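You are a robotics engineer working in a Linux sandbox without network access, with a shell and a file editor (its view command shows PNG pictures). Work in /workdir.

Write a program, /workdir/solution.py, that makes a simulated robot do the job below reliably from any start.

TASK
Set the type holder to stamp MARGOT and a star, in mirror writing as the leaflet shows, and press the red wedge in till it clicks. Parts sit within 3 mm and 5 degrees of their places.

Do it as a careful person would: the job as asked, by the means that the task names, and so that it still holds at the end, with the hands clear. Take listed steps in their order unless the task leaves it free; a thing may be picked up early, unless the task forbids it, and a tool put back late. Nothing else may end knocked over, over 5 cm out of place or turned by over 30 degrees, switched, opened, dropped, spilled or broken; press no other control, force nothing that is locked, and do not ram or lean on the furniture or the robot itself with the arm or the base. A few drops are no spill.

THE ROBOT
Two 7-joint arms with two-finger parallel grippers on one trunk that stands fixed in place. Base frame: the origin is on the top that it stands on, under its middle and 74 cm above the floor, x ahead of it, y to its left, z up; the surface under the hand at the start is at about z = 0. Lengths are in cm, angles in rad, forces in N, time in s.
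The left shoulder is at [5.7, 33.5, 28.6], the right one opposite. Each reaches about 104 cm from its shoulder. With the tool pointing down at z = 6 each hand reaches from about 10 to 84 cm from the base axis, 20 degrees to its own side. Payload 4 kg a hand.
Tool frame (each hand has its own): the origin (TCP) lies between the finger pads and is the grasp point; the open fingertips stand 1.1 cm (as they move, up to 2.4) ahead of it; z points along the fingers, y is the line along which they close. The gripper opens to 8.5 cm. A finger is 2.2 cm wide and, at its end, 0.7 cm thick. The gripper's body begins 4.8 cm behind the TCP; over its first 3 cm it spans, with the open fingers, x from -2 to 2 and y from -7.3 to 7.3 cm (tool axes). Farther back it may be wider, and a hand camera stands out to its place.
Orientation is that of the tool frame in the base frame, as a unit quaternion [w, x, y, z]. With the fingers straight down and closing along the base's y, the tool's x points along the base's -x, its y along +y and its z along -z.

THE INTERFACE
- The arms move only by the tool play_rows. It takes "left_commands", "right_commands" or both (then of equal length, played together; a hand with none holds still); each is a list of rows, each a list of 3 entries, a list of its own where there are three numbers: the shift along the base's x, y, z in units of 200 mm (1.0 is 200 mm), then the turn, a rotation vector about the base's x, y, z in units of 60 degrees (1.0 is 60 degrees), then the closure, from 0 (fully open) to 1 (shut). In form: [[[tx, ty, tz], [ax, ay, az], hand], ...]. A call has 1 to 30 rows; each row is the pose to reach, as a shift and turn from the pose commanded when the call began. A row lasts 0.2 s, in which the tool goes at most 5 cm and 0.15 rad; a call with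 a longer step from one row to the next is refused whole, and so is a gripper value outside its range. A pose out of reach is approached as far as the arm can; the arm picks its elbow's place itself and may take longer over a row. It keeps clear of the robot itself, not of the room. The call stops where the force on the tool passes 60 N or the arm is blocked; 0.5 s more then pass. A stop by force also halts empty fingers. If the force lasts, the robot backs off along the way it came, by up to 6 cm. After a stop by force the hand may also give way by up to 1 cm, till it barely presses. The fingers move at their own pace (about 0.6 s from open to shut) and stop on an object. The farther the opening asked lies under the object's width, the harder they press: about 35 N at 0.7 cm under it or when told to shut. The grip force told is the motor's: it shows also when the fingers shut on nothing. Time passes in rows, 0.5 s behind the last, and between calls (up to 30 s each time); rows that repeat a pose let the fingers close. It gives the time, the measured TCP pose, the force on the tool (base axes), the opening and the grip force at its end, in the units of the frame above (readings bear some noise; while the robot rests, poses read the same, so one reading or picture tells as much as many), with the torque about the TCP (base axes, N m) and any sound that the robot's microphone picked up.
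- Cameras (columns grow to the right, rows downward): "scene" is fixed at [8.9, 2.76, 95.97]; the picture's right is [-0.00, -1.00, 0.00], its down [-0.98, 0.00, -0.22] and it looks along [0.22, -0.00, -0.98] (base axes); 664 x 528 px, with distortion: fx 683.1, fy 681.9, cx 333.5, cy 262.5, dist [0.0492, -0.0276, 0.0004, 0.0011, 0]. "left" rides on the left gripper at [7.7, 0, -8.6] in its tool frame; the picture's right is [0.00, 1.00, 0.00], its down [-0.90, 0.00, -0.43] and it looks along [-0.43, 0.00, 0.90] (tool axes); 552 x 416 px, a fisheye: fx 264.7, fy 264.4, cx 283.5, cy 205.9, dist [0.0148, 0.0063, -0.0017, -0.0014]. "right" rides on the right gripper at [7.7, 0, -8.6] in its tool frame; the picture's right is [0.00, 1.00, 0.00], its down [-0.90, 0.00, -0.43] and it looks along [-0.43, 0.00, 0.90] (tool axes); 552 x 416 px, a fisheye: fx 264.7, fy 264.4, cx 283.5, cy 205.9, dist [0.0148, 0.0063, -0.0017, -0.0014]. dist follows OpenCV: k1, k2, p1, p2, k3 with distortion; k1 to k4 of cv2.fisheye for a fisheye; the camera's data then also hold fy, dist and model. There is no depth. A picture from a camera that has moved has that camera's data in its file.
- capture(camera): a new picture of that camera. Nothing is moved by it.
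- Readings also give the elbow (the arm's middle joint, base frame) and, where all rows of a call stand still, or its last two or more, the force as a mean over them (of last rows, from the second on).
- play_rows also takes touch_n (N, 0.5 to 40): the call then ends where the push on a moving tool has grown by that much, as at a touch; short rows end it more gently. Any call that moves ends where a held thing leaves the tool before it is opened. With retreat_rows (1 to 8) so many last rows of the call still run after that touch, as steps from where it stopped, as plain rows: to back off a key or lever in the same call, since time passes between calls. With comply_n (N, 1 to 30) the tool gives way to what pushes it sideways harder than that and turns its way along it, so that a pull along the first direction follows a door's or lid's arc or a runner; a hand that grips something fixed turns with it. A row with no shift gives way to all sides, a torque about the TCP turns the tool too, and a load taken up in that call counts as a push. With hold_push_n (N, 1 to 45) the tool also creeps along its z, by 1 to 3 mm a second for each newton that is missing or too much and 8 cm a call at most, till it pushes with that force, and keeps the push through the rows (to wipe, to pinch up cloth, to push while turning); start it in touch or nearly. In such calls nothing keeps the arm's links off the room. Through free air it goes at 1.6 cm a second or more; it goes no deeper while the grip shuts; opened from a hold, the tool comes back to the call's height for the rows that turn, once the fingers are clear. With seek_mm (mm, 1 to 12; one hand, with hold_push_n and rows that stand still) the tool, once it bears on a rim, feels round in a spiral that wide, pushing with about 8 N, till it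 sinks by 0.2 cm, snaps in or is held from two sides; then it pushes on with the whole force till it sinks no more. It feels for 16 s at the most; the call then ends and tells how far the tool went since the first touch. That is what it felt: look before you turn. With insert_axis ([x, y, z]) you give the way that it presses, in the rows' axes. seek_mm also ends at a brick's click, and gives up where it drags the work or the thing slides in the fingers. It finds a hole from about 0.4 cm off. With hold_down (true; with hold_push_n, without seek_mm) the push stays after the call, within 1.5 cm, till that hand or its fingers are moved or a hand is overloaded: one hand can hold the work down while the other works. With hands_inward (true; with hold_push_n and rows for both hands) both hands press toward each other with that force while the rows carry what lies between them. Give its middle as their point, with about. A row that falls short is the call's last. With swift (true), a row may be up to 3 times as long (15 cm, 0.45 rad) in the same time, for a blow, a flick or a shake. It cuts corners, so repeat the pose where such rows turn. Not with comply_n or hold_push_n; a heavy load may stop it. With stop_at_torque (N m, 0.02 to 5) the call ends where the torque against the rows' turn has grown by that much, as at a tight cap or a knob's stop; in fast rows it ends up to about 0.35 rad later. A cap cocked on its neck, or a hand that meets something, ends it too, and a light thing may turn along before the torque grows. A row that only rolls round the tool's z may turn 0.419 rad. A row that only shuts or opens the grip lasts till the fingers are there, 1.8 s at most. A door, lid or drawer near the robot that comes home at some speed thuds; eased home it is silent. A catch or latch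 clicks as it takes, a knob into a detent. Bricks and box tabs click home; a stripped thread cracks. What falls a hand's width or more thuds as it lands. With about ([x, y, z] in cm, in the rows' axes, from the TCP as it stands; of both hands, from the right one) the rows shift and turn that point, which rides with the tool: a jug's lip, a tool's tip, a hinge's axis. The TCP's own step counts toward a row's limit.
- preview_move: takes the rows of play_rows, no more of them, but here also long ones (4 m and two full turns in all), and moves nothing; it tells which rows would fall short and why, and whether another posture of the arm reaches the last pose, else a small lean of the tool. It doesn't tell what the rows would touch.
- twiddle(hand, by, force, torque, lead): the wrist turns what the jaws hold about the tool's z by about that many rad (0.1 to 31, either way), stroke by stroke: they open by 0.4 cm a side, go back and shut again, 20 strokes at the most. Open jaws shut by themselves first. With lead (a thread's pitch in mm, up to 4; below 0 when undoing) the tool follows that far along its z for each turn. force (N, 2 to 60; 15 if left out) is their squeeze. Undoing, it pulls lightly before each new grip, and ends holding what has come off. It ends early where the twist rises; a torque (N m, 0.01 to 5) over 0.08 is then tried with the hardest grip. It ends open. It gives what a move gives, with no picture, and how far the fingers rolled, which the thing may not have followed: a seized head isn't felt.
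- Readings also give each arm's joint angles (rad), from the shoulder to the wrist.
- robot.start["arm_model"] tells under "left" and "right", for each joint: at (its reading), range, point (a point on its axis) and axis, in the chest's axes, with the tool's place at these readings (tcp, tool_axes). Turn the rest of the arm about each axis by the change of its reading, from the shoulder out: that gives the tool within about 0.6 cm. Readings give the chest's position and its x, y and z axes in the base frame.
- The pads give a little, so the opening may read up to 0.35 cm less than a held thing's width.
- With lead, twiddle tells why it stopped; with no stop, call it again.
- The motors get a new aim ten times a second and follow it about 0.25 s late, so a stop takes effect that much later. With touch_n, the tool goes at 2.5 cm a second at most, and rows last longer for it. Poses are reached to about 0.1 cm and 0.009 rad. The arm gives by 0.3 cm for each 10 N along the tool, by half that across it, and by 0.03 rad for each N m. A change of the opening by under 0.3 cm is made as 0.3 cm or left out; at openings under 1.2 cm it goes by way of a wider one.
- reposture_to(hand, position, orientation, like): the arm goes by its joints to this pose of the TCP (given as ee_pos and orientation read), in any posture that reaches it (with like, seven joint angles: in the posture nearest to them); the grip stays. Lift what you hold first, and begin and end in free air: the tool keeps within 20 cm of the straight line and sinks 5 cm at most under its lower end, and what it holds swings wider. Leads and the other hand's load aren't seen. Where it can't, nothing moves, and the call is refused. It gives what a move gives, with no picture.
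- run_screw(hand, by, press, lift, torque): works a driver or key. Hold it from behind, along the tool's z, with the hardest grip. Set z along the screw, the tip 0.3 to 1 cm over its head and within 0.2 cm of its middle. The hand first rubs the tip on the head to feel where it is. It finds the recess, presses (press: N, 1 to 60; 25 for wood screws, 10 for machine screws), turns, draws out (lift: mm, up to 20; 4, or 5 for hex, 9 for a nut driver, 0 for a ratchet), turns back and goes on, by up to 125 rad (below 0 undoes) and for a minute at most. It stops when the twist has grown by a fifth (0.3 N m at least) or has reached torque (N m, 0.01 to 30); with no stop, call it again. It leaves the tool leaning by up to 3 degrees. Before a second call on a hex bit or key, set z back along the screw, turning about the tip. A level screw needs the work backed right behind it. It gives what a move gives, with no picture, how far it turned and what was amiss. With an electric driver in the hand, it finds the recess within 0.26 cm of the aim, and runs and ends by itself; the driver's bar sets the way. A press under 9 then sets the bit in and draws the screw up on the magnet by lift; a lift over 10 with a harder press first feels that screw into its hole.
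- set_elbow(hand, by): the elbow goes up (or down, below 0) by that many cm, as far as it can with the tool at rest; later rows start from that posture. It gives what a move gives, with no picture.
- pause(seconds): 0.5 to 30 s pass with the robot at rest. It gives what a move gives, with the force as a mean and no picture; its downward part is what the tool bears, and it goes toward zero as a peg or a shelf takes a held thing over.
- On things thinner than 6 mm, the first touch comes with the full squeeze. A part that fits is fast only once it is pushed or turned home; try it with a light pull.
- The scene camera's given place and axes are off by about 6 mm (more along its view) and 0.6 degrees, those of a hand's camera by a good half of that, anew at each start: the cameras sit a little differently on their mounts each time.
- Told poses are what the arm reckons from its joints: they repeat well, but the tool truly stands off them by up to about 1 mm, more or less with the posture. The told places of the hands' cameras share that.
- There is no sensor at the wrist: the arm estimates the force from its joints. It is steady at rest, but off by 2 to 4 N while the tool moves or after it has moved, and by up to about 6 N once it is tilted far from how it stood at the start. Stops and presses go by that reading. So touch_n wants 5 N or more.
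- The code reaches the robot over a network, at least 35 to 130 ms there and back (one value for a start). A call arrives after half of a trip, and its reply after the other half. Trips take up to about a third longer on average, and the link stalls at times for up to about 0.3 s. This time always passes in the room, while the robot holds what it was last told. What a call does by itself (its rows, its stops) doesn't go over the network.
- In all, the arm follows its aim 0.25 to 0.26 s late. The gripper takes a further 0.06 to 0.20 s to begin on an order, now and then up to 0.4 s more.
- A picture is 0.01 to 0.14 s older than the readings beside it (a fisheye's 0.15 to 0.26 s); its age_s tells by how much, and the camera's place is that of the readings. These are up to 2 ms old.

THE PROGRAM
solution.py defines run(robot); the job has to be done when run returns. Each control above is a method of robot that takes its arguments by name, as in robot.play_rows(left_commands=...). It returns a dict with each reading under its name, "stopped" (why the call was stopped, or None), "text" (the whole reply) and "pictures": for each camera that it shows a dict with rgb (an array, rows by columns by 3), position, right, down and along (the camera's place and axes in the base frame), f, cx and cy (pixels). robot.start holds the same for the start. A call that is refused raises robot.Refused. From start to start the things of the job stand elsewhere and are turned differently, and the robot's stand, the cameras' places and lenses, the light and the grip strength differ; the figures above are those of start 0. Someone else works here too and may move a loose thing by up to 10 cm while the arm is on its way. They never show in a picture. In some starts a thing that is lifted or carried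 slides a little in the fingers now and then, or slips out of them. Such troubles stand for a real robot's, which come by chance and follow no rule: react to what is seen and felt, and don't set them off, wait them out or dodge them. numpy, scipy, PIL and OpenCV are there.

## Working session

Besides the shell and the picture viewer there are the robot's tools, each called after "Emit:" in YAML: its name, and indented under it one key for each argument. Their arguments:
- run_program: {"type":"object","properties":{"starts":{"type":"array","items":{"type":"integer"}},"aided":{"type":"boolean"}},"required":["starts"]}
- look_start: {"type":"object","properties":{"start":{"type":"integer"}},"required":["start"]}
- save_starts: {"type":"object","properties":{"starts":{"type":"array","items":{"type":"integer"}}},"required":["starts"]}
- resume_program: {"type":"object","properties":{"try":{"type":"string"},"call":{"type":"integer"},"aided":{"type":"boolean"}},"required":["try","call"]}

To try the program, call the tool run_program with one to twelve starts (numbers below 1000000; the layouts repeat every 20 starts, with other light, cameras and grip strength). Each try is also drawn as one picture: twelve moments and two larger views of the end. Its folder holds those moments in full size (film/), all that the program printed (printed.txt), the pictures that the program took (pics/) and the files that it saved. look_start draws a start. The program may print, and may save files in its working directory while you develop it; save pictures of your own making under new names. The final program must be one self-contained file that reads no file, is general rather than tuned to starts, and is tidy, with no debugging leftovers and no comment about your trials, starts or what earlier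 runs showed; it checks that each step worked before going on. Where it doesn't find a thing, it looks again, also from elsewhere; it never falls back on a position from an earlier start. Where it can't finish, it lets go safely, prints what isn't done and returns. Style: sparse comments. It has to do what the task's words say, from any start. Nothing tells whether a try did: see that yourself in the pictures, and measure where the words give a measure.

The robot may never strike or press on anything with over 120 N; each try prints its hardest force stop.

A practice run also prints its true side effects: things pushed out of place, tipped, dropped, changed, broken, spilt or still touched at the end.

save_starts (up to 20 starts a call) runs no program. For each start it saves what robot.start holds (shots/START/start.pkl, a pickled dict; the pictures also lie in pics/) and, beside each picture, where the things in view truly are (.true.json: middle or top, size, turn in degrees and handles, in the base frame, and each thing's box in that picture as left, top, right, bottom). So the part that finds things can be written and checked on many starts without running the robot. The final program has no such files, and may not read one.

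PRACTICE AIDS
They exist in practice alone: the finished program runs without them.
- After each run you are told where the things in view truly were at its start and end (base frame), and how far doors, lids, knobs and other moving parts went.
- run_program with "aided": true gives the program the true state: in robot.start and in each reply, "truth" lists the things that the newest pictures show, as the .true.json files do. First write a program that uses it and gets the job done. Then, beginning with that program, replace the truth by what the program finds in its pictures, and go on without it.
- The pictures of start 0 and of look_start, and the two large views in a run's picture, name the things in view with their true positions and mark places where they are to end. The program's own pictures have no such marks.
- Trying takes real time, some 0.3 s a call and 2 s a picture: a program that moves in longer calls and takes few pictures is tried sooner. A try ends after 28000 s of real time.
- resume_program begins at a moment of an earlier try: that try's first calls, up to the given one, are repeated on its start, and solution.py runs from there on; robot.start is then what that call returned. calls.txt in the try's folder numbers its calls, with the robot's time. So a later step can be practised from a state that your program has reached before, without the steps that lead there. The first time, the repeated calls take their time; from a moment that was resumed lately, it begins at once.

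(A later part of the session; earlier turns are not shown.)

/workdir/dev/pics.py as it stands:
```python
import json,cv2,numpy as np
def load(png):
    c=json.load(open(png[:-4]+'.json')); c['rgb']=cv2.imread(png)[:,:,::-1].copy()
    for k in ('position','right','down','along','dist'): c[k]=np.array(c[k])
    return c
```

View /workdir/dev/m0.png

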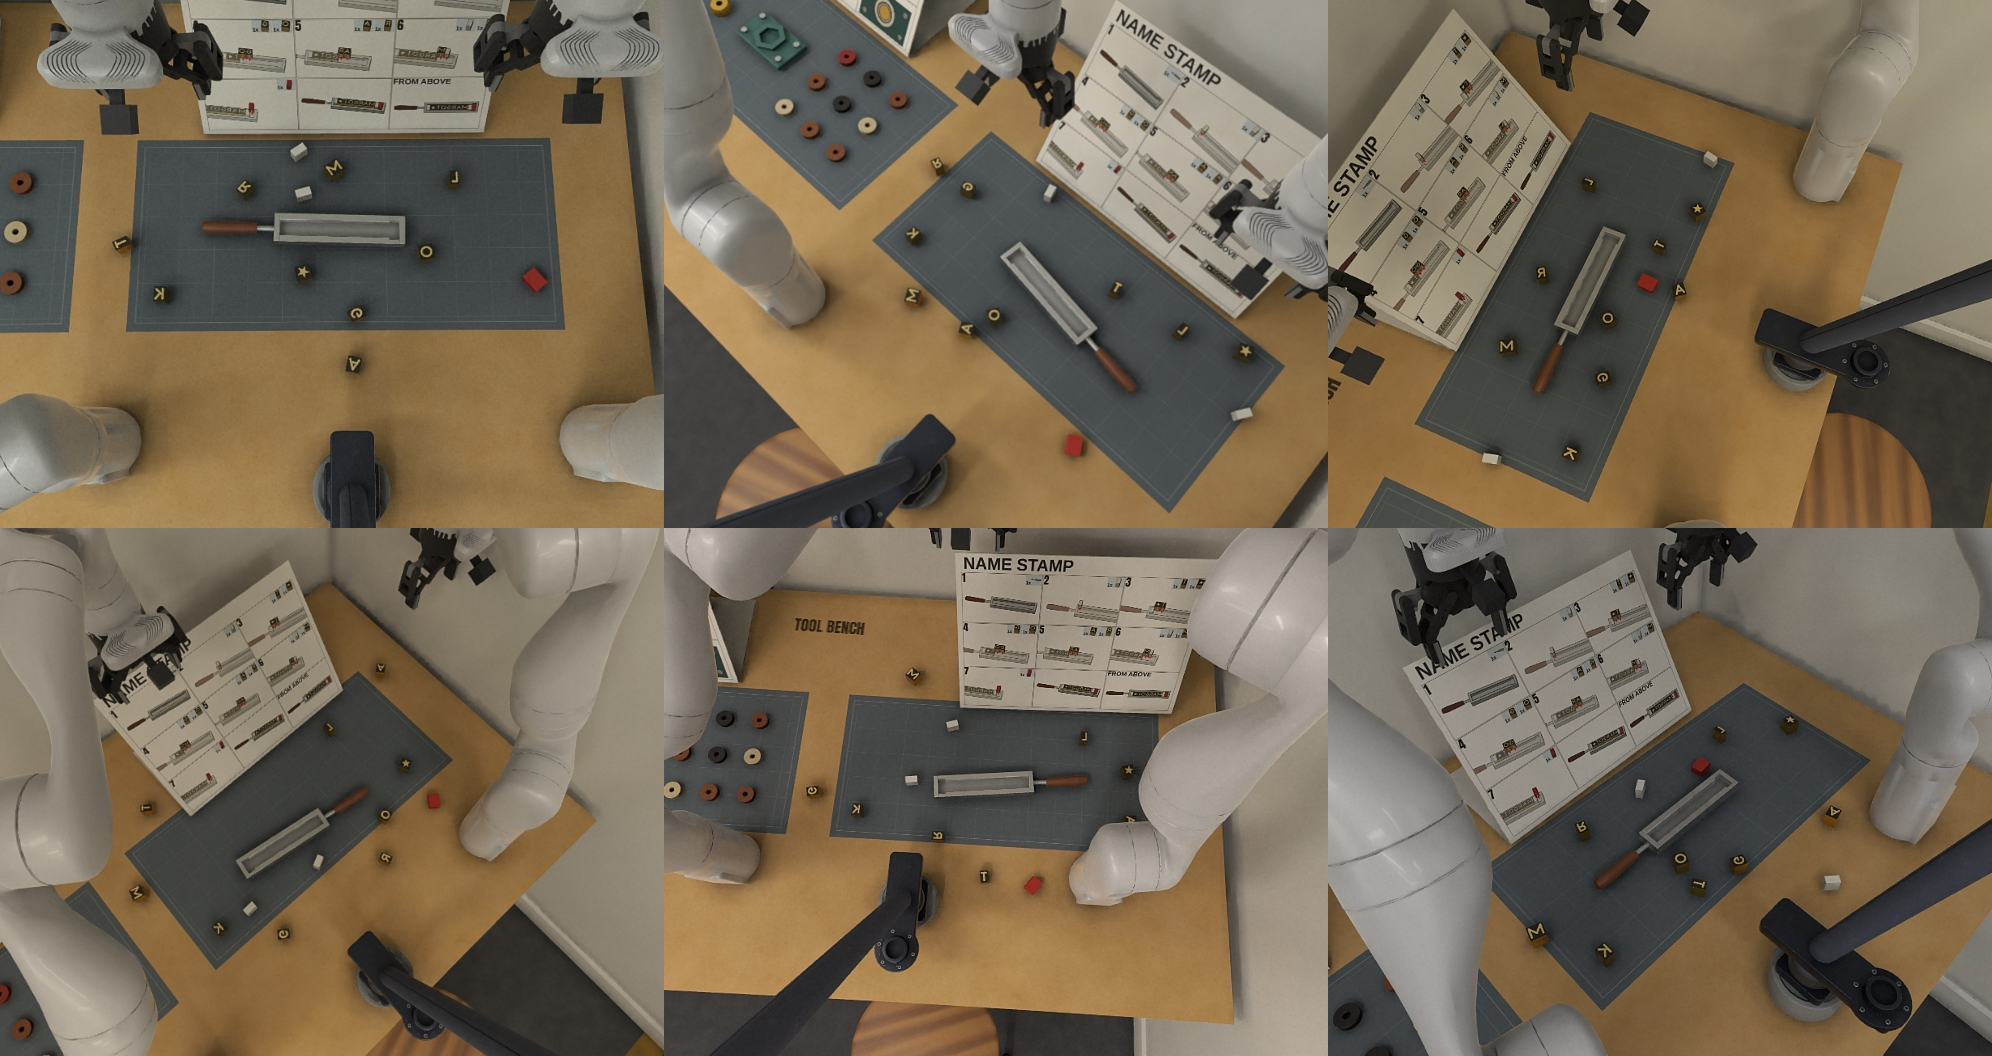

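```bash
cd /workdir/dev; python3 -c "
import pickle,numpy as np,cv2
P=pickle.load(open('../runs/009_start2/pics.pkl','rb'))
print(len(P)); print(P[0].keys())
idx=[0,2,3,4,15,17,18,19,len(P)-5,len(P)-3,len(P)-2,len(P)-1]
im=[P[i]['rgb'] for i in idx]
M=np.vstack([np.hstack(im[i:i+4]) for i in range(0,12,4)])
cv2.imwrite('a.png',M[:,:,::-1])
for i in idx: print(i,P[i]['tcp'],P[i]['open'])
"
```

```text
45
dict_keys(['position', 'right', 'down', 'along', 'f', 'cx', 'cy', 'fy', 'dist', 'model', 'age_s', 'rgb', 'tcp', 'R', 'truth', 'open', 'arm', 'name'])
0 [36.54 30.92  9.04] 4.23
2 [35.02  7.3   6.13] 2.21
3 [35.    7.96  4.53] 2.21
4 [34.99  7.96  8.53] 3.13
15 [29.64  5.73  8.93] 4.23
17 [35.    2.52  6.1 ] 2.21
18 [34.96  3.24  4.52] 2.21
19 [34.96  3.25  8.52] 3.13
40 [ 25.12 -29.29   8.94] 4.23
42 [35.05 -7.08  6.01] 2.21
43 [35.01 -6.3   4.49] 2.21
44 [34.97 -6.36  8.46] 3.13
```

View /workdir/dev/a.png

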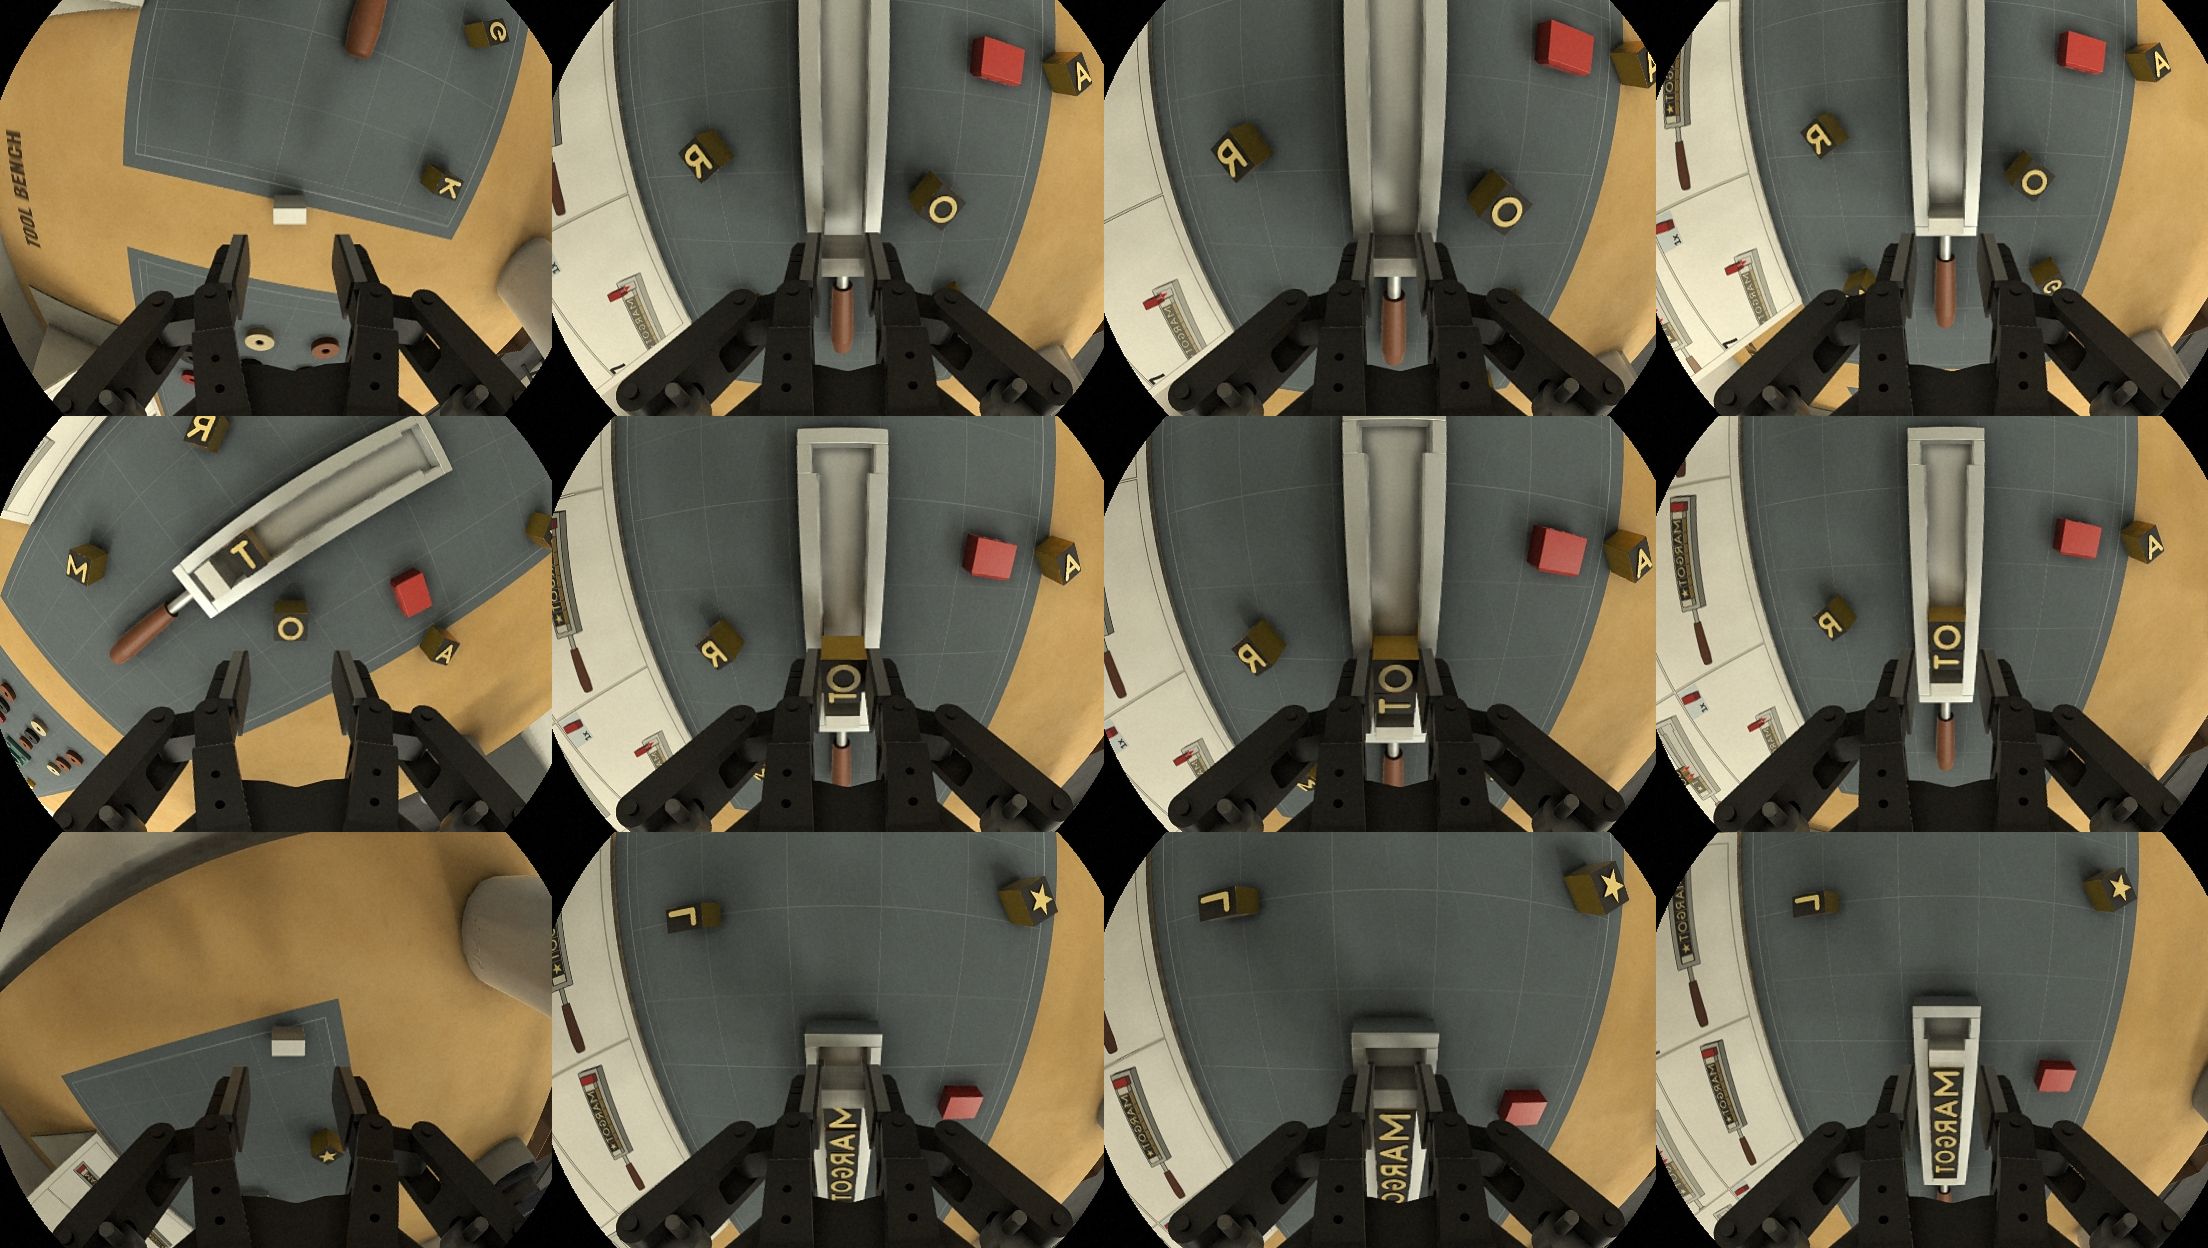

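```bash
cd /workdir/dev; ls ../runs/004_start0/pics/*.png ../runs/010_start2/pics/*.png; python3 -c "
import pickle,numpy as np,cv2
from pics import load
a=[cv2.imread(f'../shots/13/pics/000_{c}.png') for c in ('scene','left','right')]
a=[cv2.resize(x,(664,528)) for x in a]
cv2.imwrite('a.png',np.hstack(a))
"
```

```text
../runs/004_start0/pics/000_left.png
../runs/004_start0/pics/000_right.png
../runs/004_start0/pics/000_scene.png
../runs/004_start0/pics/007_right.png
../runs/004_start0/pics/010_right.png
../runs/004_start0/pics/014_right.png
../runs/004_start0/pics/017_right.png
../runs/004_start0/pics/021_right.png
../runs/004_start0/pics/027_right.png
../runs/004_start0/pics/030_right.png
../runs/004_start0/pics/034_right.png
../runs/004_start0/pics/037_right.png
../runs/004_start0/pics/041_right.png
../runs/004_start0/pics/043_right.png
../runs/004_start0/pics/045_right.png
../runs/004_start0/pics/051_right.png
../runs/010_start2/pics/165_left.png
../runs/010_start2/pics/167_left.png
../runs/010_start2/pics/170_left.png
../runs/010_start2/pics/174_left.png
../runs/010_start2/pics/176_left.png
../runs/010_start2/pics/179_left.png
../runs/010_start2/pics/181_left.png
../runs/010_start2/pics/184_left.png
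../runs/010_start2/pics/186_left.png
../runs/010_start2/pics/191_left.png
../runs/010_start2/pics/194_left.png
../runs/010_start2/pics/204_left.png
```

View /workdir/dev/a.png

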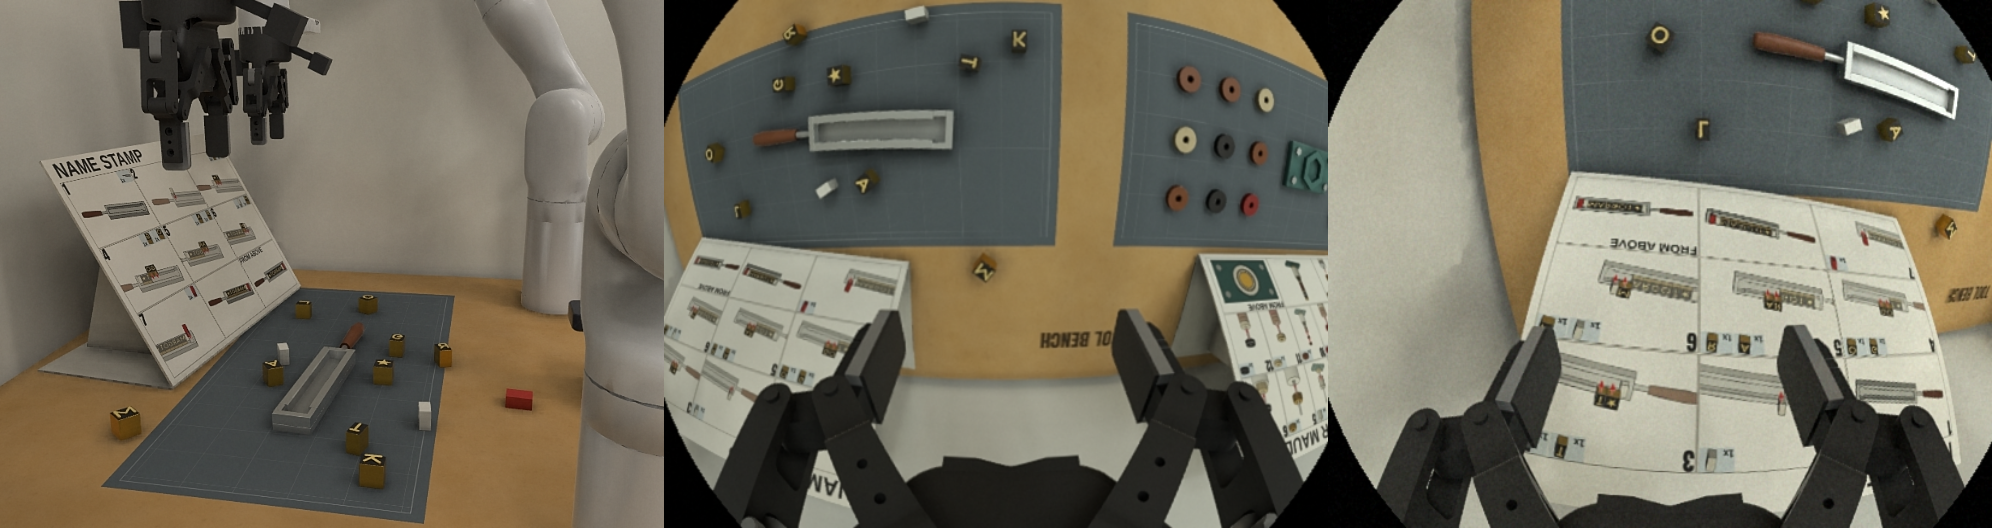

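```bash
cd /workdir/dev; python3 -c "
import numpy as np,cv2,glob
from pics import load
T=[]
for f in sorted(glob.glob('../runs/010_start2/pics/*.png'))+['../runs/004_start0/pics/021_right.png','../runs/004_start0/pics/027_right.png']:
    im=cv2.imread(f); r=im[...,2].astype(int)
    m=((r>2*im[...,1].astype(int))&(r>70)).astype(np.uint8)
    n,l,s,c=cv2.connectedComponentsWithStats(m)
    if n<2: continue
    k=1+np.argmax(s[1:,4]); x,y=c[k]
    t=cv2.getRectSubPix(im,(100,100),(round(x)+.5,round(y)+.5)); t=cv2.resize(t,None,fx=4,fy=4,interpolation=cv2.INTER_CUBIC)
    cv2.putText(t,f[-13:-4],(5,20),0,.6,(255,255,255)); T.append(t)
while len(T)%5: T.append(T[0]*0)
cv2.imwrite('a.png',np.vstack([np.hstack(T[i:i+5]) for i in range(0,len(T),5)]))
"
```

```text
(no output)
```

View /workdir/dev/a.png

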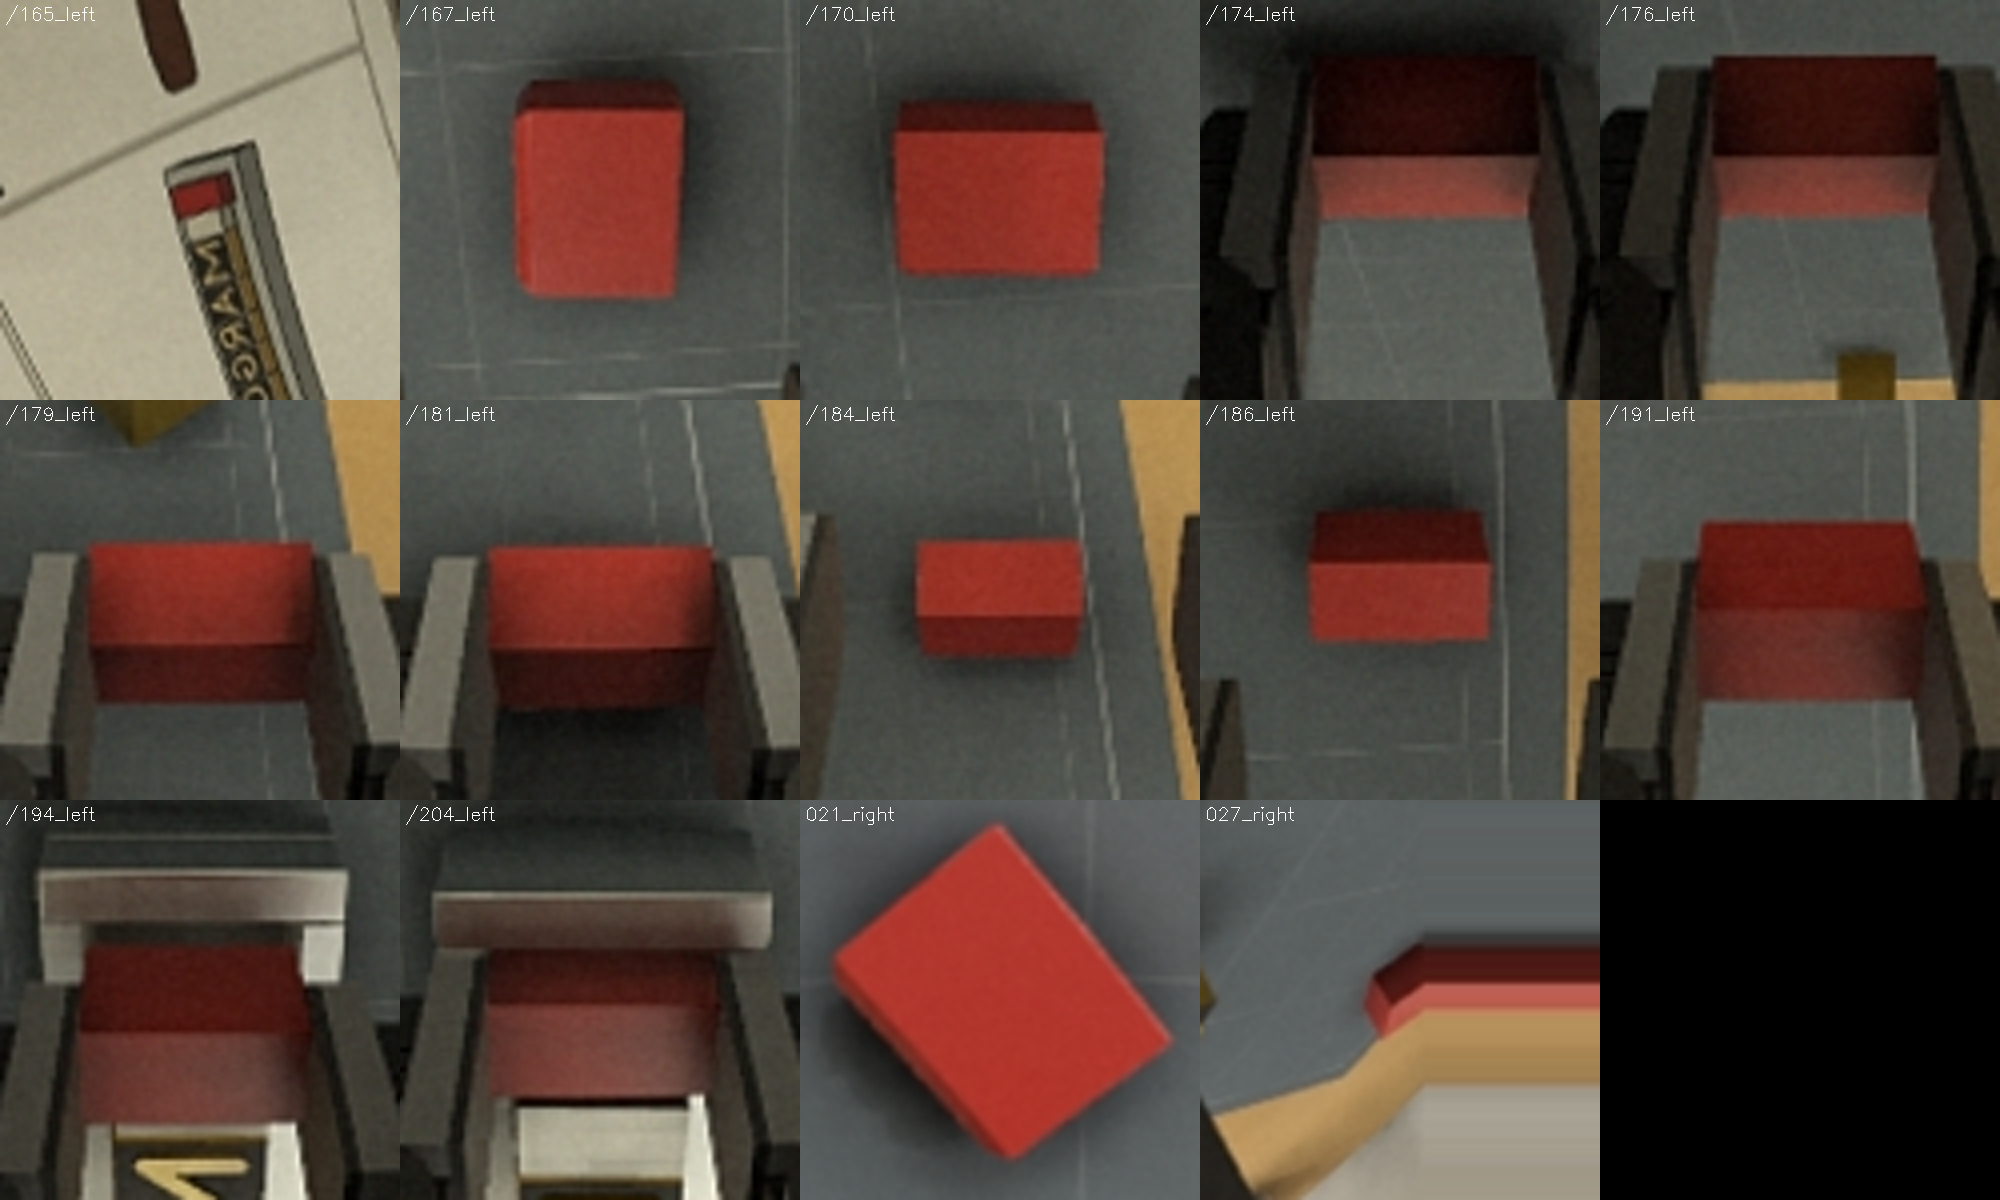

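```bash
mkdir -p /workdir/src && cd /workdir/src && cat > a_base.py <<'EOF'
"""Set a type holder for "MARGOT" and a star, in mirror writing, and lock the row with the red wedge.

Lengths are in cm and angles in rad. A pose is a Pose(p, R) in the base frame.
"""
from collections import namedtuple
from itertools import product

import cv2
import numpy as np
from scipy import ndimage
from scipy.spatial.transform import Rotation

# The leaflet's order, from the handle on.
ROW = ['spacer', 'star', 'T', 'O', 'G', 'R', 'A', 'M', 'spacer', 'wedge']
TYPE_WIDTH = dict(star=2.2, T=1.4, O=2.0, G=1.8, R=1.6, A=1.9, M=2.3, K=1.6, L=1.3)
SIZE = {name: np.array([width, 2.2, 2.5]) for name, width in TYPE_WIDTH.items()}
SIZE.update(spacer=np.array([1.2, 2.2, 2.25]), wedge=np.array([1.4, 2.8, 2.25]))
REVERSIBLE = ('spacer', 'O', 'wedge')
RELIEF, CHAMFER = 0.25, 0.2

# The holder's frame lies on the table under the channel's handle end; x runs along the channel.
CHANNEL, POCKET, END_WALL, HALF_WIDTH = 17.2, 16.5, 0.8, 2.1
FLOOR, RIM = 0.8, 2.0

X, Y, Z = np.eye(3)
RNG = np.random.default_rng(0)


class Trouble(Exception):
    """A step did not work and has to be planned anew."""


class Pose(namedtuple('Pose', 'p R')):
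    def __matmul__(self, other):
        return Pose(self.p + self.R @ other.p, self.R @ other.R)

    def inverse(self):
        return Pose(-self.R.T @ self.p, self.R.T)

    def at(self, points):
        return self.p + np.asarray(points) @ self.R.T

    def shifted(self, by):
        return Pose(self.p + by, self.R)

    def raised_to(self, z):
        return self.shifted(max(z - self.p[2], 0) * Z)


def turn(vector):
    return Rotation.from_rotvec(vector).as_matrix()


def turn_between(start, end):
    return Rotation.from_matrix(end @ np.swapaxes(start, -1, -2)).as_rotvec()


def unit(v):
    return v / np.maximum(np.linalg.norm(v, axis=-1, keepdims=True), 1e-9)


def bearing(v):
    return np.arctan2(v[1], v[0])


def flat_pose(x, y, z, yaw):
    return Pose(np.array([x, y, z], float), turn(yaw * Z))


def hand_axes(heading, tilt=0.0):
    """Fingers down, the camera looking toward heading; a positive tilt lifts the camera."""
    return turn(heading * Z) @ turn(tilt * Y) @ np.diag([-1.0, 1.0, -1.0])


def fingertip(opening):
    """How far the fingertips stand ahead of the TCP."""
    return np.sqrt(5.7 ** 2 - (opening / 2 - 0.6) ** 2) - 3.32


def extent(name, R):
    return np.abs(R) @ SIZE[name]
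EOF
cat > b_body.py <<'EOF'


def hand_balls(opening):
    """The gripper as balls (x, y, z, radius) in the tool frame."""
    y, z = opening / 2, fingertip(opening)
    finger = [(x, y + 0.35, z - 0.38, 0.38) for x in (-0.75, 0, 0.75)]
    finger += [(x, y + 0.4, z - 1.4, 0.55) for x in (-0.6, 0.6)]
    finger += [(x, y + 0.65, z - 2.7, 0.8) for x in (-0.5, 0.5)]
    finger += [(x, 0.5 * y + 1.0, z - 5.4, 1.3) for x in (-0.9, 0.9)]
    finger += [(0, y + 1.5, z - 4.4, 1.6), (0, 0.5 * y + 4.1, 0.5 * z - 5.7, 1.5), (0, 5.8, -7.0, 1.7),
               (0, 3.4, -8.0, 2.4), (5, 2.2, -17, 3.0)]
    middle = [(0, 0, -8, 3.2), (0, 0, -11.5, 4.0), (8.2, 0, -9.7, 2.2), (5.5, 0, -12, 2.0), (0, 0, -16, 4.5)]
    return np.array(finger + [(a, -b, c, r) for a, b, c, r in finger] + middle)


class Chain:
    """An arm's kinematics, for many postures at once."""
    LINKS = [(1, 3, 0.4, 6.0), (1, 3, 0.6, 6.0), (1, 3, 0.8, 6.0), (1, 3, 1.0, 7.5), (3, 5, 0.25, 5.5),
             (3, 5, 0.5, 5.0), (3, 5, 0.75, 5.0), (3, 5, 1.0, 6.0), (5, 6, 0.35, 5.0), (5, 6, 0.65, 4.5)]

    def __init__(self, start, side):
        model = start['arm_model'][side]
        chest = Pose(np.array(start['chest position']), np.array(start['chest axes']).T)
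        self.zero = np.array(model['at'])
        self.low, self.high = np.array(model['range']).T
        self.points = chest.at(model['point'])
        self.axes = unit(np.array(model['axis']) @ chest.R.T)
        self.cross = np.cross(np.eye(3), self.axes[:, None])
        self.tool = chest @ Pose(np.array(model['tcp']), np.array(model['tool_axes']).T)
        self.column = np.array([[*self.points[1, :2], z, 6.5] for z in (3, 9, 15, 21, 28.5)])

    def forward(self, q):
        angle = (q - self.zero)[:, :, None, None]
        turns = np.eye(3) + np.sin(angle) * self.cross + (1 - np.cos(angle)) * (self.cross @ self.cross)
        R, shift, joints, axes = np.tile(np.eye(3), (len(q), 1, 1)), 0, [], []
        for i, point in enumerate(self.points):
            joints.append(R @ point + shift)
            axes.append(R @ self.axes[i])
            R = R @ turns[:, i]
            shift = joints[-1] - R @ point
        return R @ self.tool.p + shift, R @ self.tool.R, np.stack(joints, 1), np.stack(axes, 1)

    def toward(self, q, pose, steps, damping=1e-6):
        """Least joint motion to the pose, which is also how the controller follows rows."""
        for _ in range(steps):
            p, R, joints, axes = self.forward(q)
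            J = np.concatenate([np.cross(axes, p[:, None] - joints) / 100, axes], 2)
            error = np.concatenate([(pose.p - p) / 100, turn_between(R, pose.R)], 1)
            dq = (J @ np.linalg.solve(J.transpose(0, 2, 1) @ J + damping * np.eye(6), error[..., None]))[..., 0]
            q = q + dq / np.maximum(np.abs(dq).max(1, keepdims=True) / 0.6, 1)
        return q, np.linalg.norm(error, axis=1)

    def postures(self, pose, near):
        seeds = RNG.uniform([-2.6, 0.2, -2.6, 0.8, -1.5, 0.6, -3], [2.6, 1.4, 2.6, 2.3, 1.5, 1.9, 3], (60, 7))
        seeds[:24] = near + np.linspace(0, 1, 24)[:, None] * RNG.normal(0, 0.8, (24, 7))
        q, error = self.toward(seeds, pose, 22, 1e-4)
        q = (q + np.pi) % (2 * np.pi) - np.pi
        return q[(error < 1e-3) & self.comfortable(q)]

    def comfortable(self, q):
        within = np.all((q > self.low + 0.05) & (q < self.high - 0.05), -1)
        return within & (q[..., 3] > 0.45) & (np.abs(q[..., 5]) > 0.25)

    def balls(self, q, hand):
        p, R, joints, _ = self.forward(q)
        links = np.stack([joints[:, a] * (1 - s) + joints[:, b] * s for a, b, s, _ in self.LINKS], 1)
        centres = np.concatenate([links, p[:, None] + hand[:, :3] @ R.transpose(0, 2, 1)], 1)
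        return centres, np.r_[[link[3] for link in self.LINKS], hand[:, 3]]

    def body(self, q, opening):
        centres, radii = self.balls(q[None], hand_balls(opening))
        return np.vstack([np.c_[centres[0], radii], self.column])
EOF
cat > c_view.py <<'EOF'


def mast_balls(camera):
    """The robot's middle stand, with the pole that carries the scene camera."""
    foot = np.array([0, 0, 9.5])
    top = camera if camera[2] > 60 else foot + 90 * Z
    balls = [(*(foot + s * (top - foot)), 2.6) for s in np.linspace(0, 1, 32)] + [(*camera, 8.0)]
    balls += [(3.2 * np.cos(a), 3.2 * np.sin(a), 2.2, 2.6) for a in np.arange(0, 6.2, 0.7)]
    balls += [(x, y, 8.0, 2.1) for x in np.arange(-11, 6.5, 2.1) for y in (-1.6, 1.6)]
    return np.array(balls)


class View:
    """A hand camera's picture. mount is that camera's correction (shift, turn), in its own axes."""

    def __init__(self, picture, mount, hiders):
        self.picture, self.mount = picture, mount
        self.rgb = cv2.GaussianBlur(picture['rgb'].astype(np.float32), (0, 0), 0.6)
        self.told = Pose(np.array(picture['position']),
                         np.stack([picture[k] for k in ('right', 'down', 'along')], 1))
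        rows, columns = self.rgb.shape[:2]
        self.clear = np.zeros((rows, columns), np.uint8)
        cv2.circle(self.clear, (round(picture['cx']), round(picture['cy'])), round(picture['f']), 1, -1)
        self.clear[:3] = self.clear[-3:] = self.clear[:, :3] = self.clear[:, -3:] = 0
        around = np.linspace(0, 2 * np.pi, 16, endpoint=False)[:, None]
        for ball in hiders:
            ray = ball[:3] - self.told.p
            distance = np.linalg.norm(ray)
            if distance > 1.2 * ball[3] and ray @ self.told.R[:, 2] > -ball[3]:
                a = unit(np.cross(ray, self.told.R[:, 1] + 0.01))
                ring = (np.cos(around) * a + np.sin(around) * np.cross(unit(ray), a)) * 1.1 * ball[3]
                cv2.fillConvexPoly(self.clear, self.pixels(ball[:3] + ring).round().astype(np.int32), 0)

    @property
    def camera(self):
        return self.told @ Pose(self.mount[:3], turn(self.mount[3:]))

    def pixels(self, points):
        c, k = self.picture, [float(v) for v in self.picture['dist']]
        camera = self.camera
        local = ((points - camera.p) @ camera.R).astype(np.float32)
        radius = np.hypot(local[..., 0], local[..., 1]) + 1e-9
        angle = np.arctan2(radius, local[..., 2])
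        square = np.minimum(angle * angle, 2.0)
        scale = angle * (1 + square * (k[0] + square * (k[1] + square * (k[2] + square * k[3])))) / radius
        return local[..., :2] * scale[..., None] * np.float32([c['f'], c['fy']]) + np.float32([c['cx'], c['cy']])

    def read(self, image, points, how):
        pixels = self.pixels(points)
        values = cv2.remap(image, pixels.reshape(len(points), -1, 2), None, how)
        return values.reshape(pixels.shape[:-1] + image.shape[2:])

    def colours(self, points):
        return self.read(self.rgb, points, cv2.INTER_CUBIC)

    def shows(self, points):
        return self.read(self.clear, points, cv2.INTER_NEAREST) > 0

    def detail(self, points):
        """Pixels per cm on a level surface there."""
        ray = self.camera.p - points
        return self.picture['f'] * ray[..., 2] / np.sum(ray * ray, -1)

    def at_height(self, point, z):
        ray = point - self.camera.p
        return point + ray * (z - point[2]) / ray[2]


def level_grid(x0, x1, y0, y1, pitch, z):
    x, y = np.meshgrid(np.arange(x0, x1, pitch), np.arange(y0, y1, pitch), indexing='ij')
    return np.stack([x, y, np.full_like(x, z, dtype=float)], -1)


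def morph(image, how, size):
    return cv2.morphologyEx(image, how, np.ones((size, size), np.uint8))
EOF
cat > /workdir/dev/build.py <<'EOF'
import glob,sys
src=''.join(open(f).read() for f in sorted(glob.glob('/workdir/src/[a-z]_*.py')))
open('/workdir/dev/sol.py','w').write(src)
if len(sys.argv)>1:
    extra=open('/workdir/dev/debug.py').read() if sys.argv[1]=='debug' else ''
    open('/workdir/solution.py','w').write(src+extra)
EOF
cd /workdir/dev; python3 build.py; cat > t3.py <<'EOF'
from sol import *
import pickle
def startviews(i):
    s=pickle.load(open(f'/workdir/shots/{i}/start.pkl','rb'))
    ch={a:Chain(s,a) for a in ('left','right')}
    hid=np.vstack([ch[a].body(np.array(s[a+'_joint angles']),s[a+'_opening']) for a in ch]+[mast_balls(s['pictures']['scene']['position'])])
    return s,[View(s['pictures'][a],np.zeros(6),hid) for a in ch]
def heldview(p):
    h=hand_balls(p['open']); h[:,:3]=Pose(p['tcp'],p['R']).at(h[:,:3])
    return View(p,np.zeros(6),h)
def show(v):
    im=v.picture['rgb'].copy(); im[v.clear==0,2]=160; return im
if __name__=='__main__':
    ims=[]
    for i in (0,4): ims+=[show(v) for v in startviews(i)[1]]
    P=pickle.load(open('../runs/009_start2/pics.pkl','rb'))
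    for k in (0,17,19,42): ims.append(show(heldview(P[k])))
    cv2.imwrite('a.png',np.vstack([np.hstack(ims[:4]),np.hstack(ims[4:])])[:,:,::-1])
    s=pickle.load(open(f'/workdir/shots/0/start.pkl','rb')); c=Chain(s,'left')
    from kin0 import Kin
    k=Kin(s,'left'); q=np.array([.3,.5,-1,1.2,.4,1.,2.]); print(k.fk(q)[0],c.forward(q[None])[0])
    import time; t=time.time(); Q=c.postures(Pose(np.array([35,5,4.]),hand_axes(1.0)),q); print(time.time()-t,len(Q)); print(Q[::5].round(2))
EOF
python3 t3.py
```

```text
[ 41.953 -19.066  43.747] [[ 41.953 -19.066  43.747]]
0.015221357345581055 47
[[ 0.45  0.7  -0.46  1.98  0.54  0.58  0.87]
 [ 0.43  0.7  -0.48  1.98  0.56  0.59  0.85]
 [ 0.32  0.76 -0.65  1.98  0.74  0.66  0.69]
 [ 1.35  0.79  0.88  2.02 -0.9   0.78  2.23]
 [ 0.21  0.84 -0.84  1.98 -2.22 -0.77 -2.62]
 [ 0.86  0.64  0.14  2.   -0.17  0.52  1.54]
 [ 1.33  0.78  0.84  2.02 -0.87  0.75  2.2 ]
 [ 0.22  0.83 -0.83  1.97  0.91  0.77  0.54]
 [ 0.2   0.85 -0.87  1.97  0.94  0.79  0.51]
 [ 0.72  0.64 -0.06  1.99  0.07  0.51  1.31]]
```

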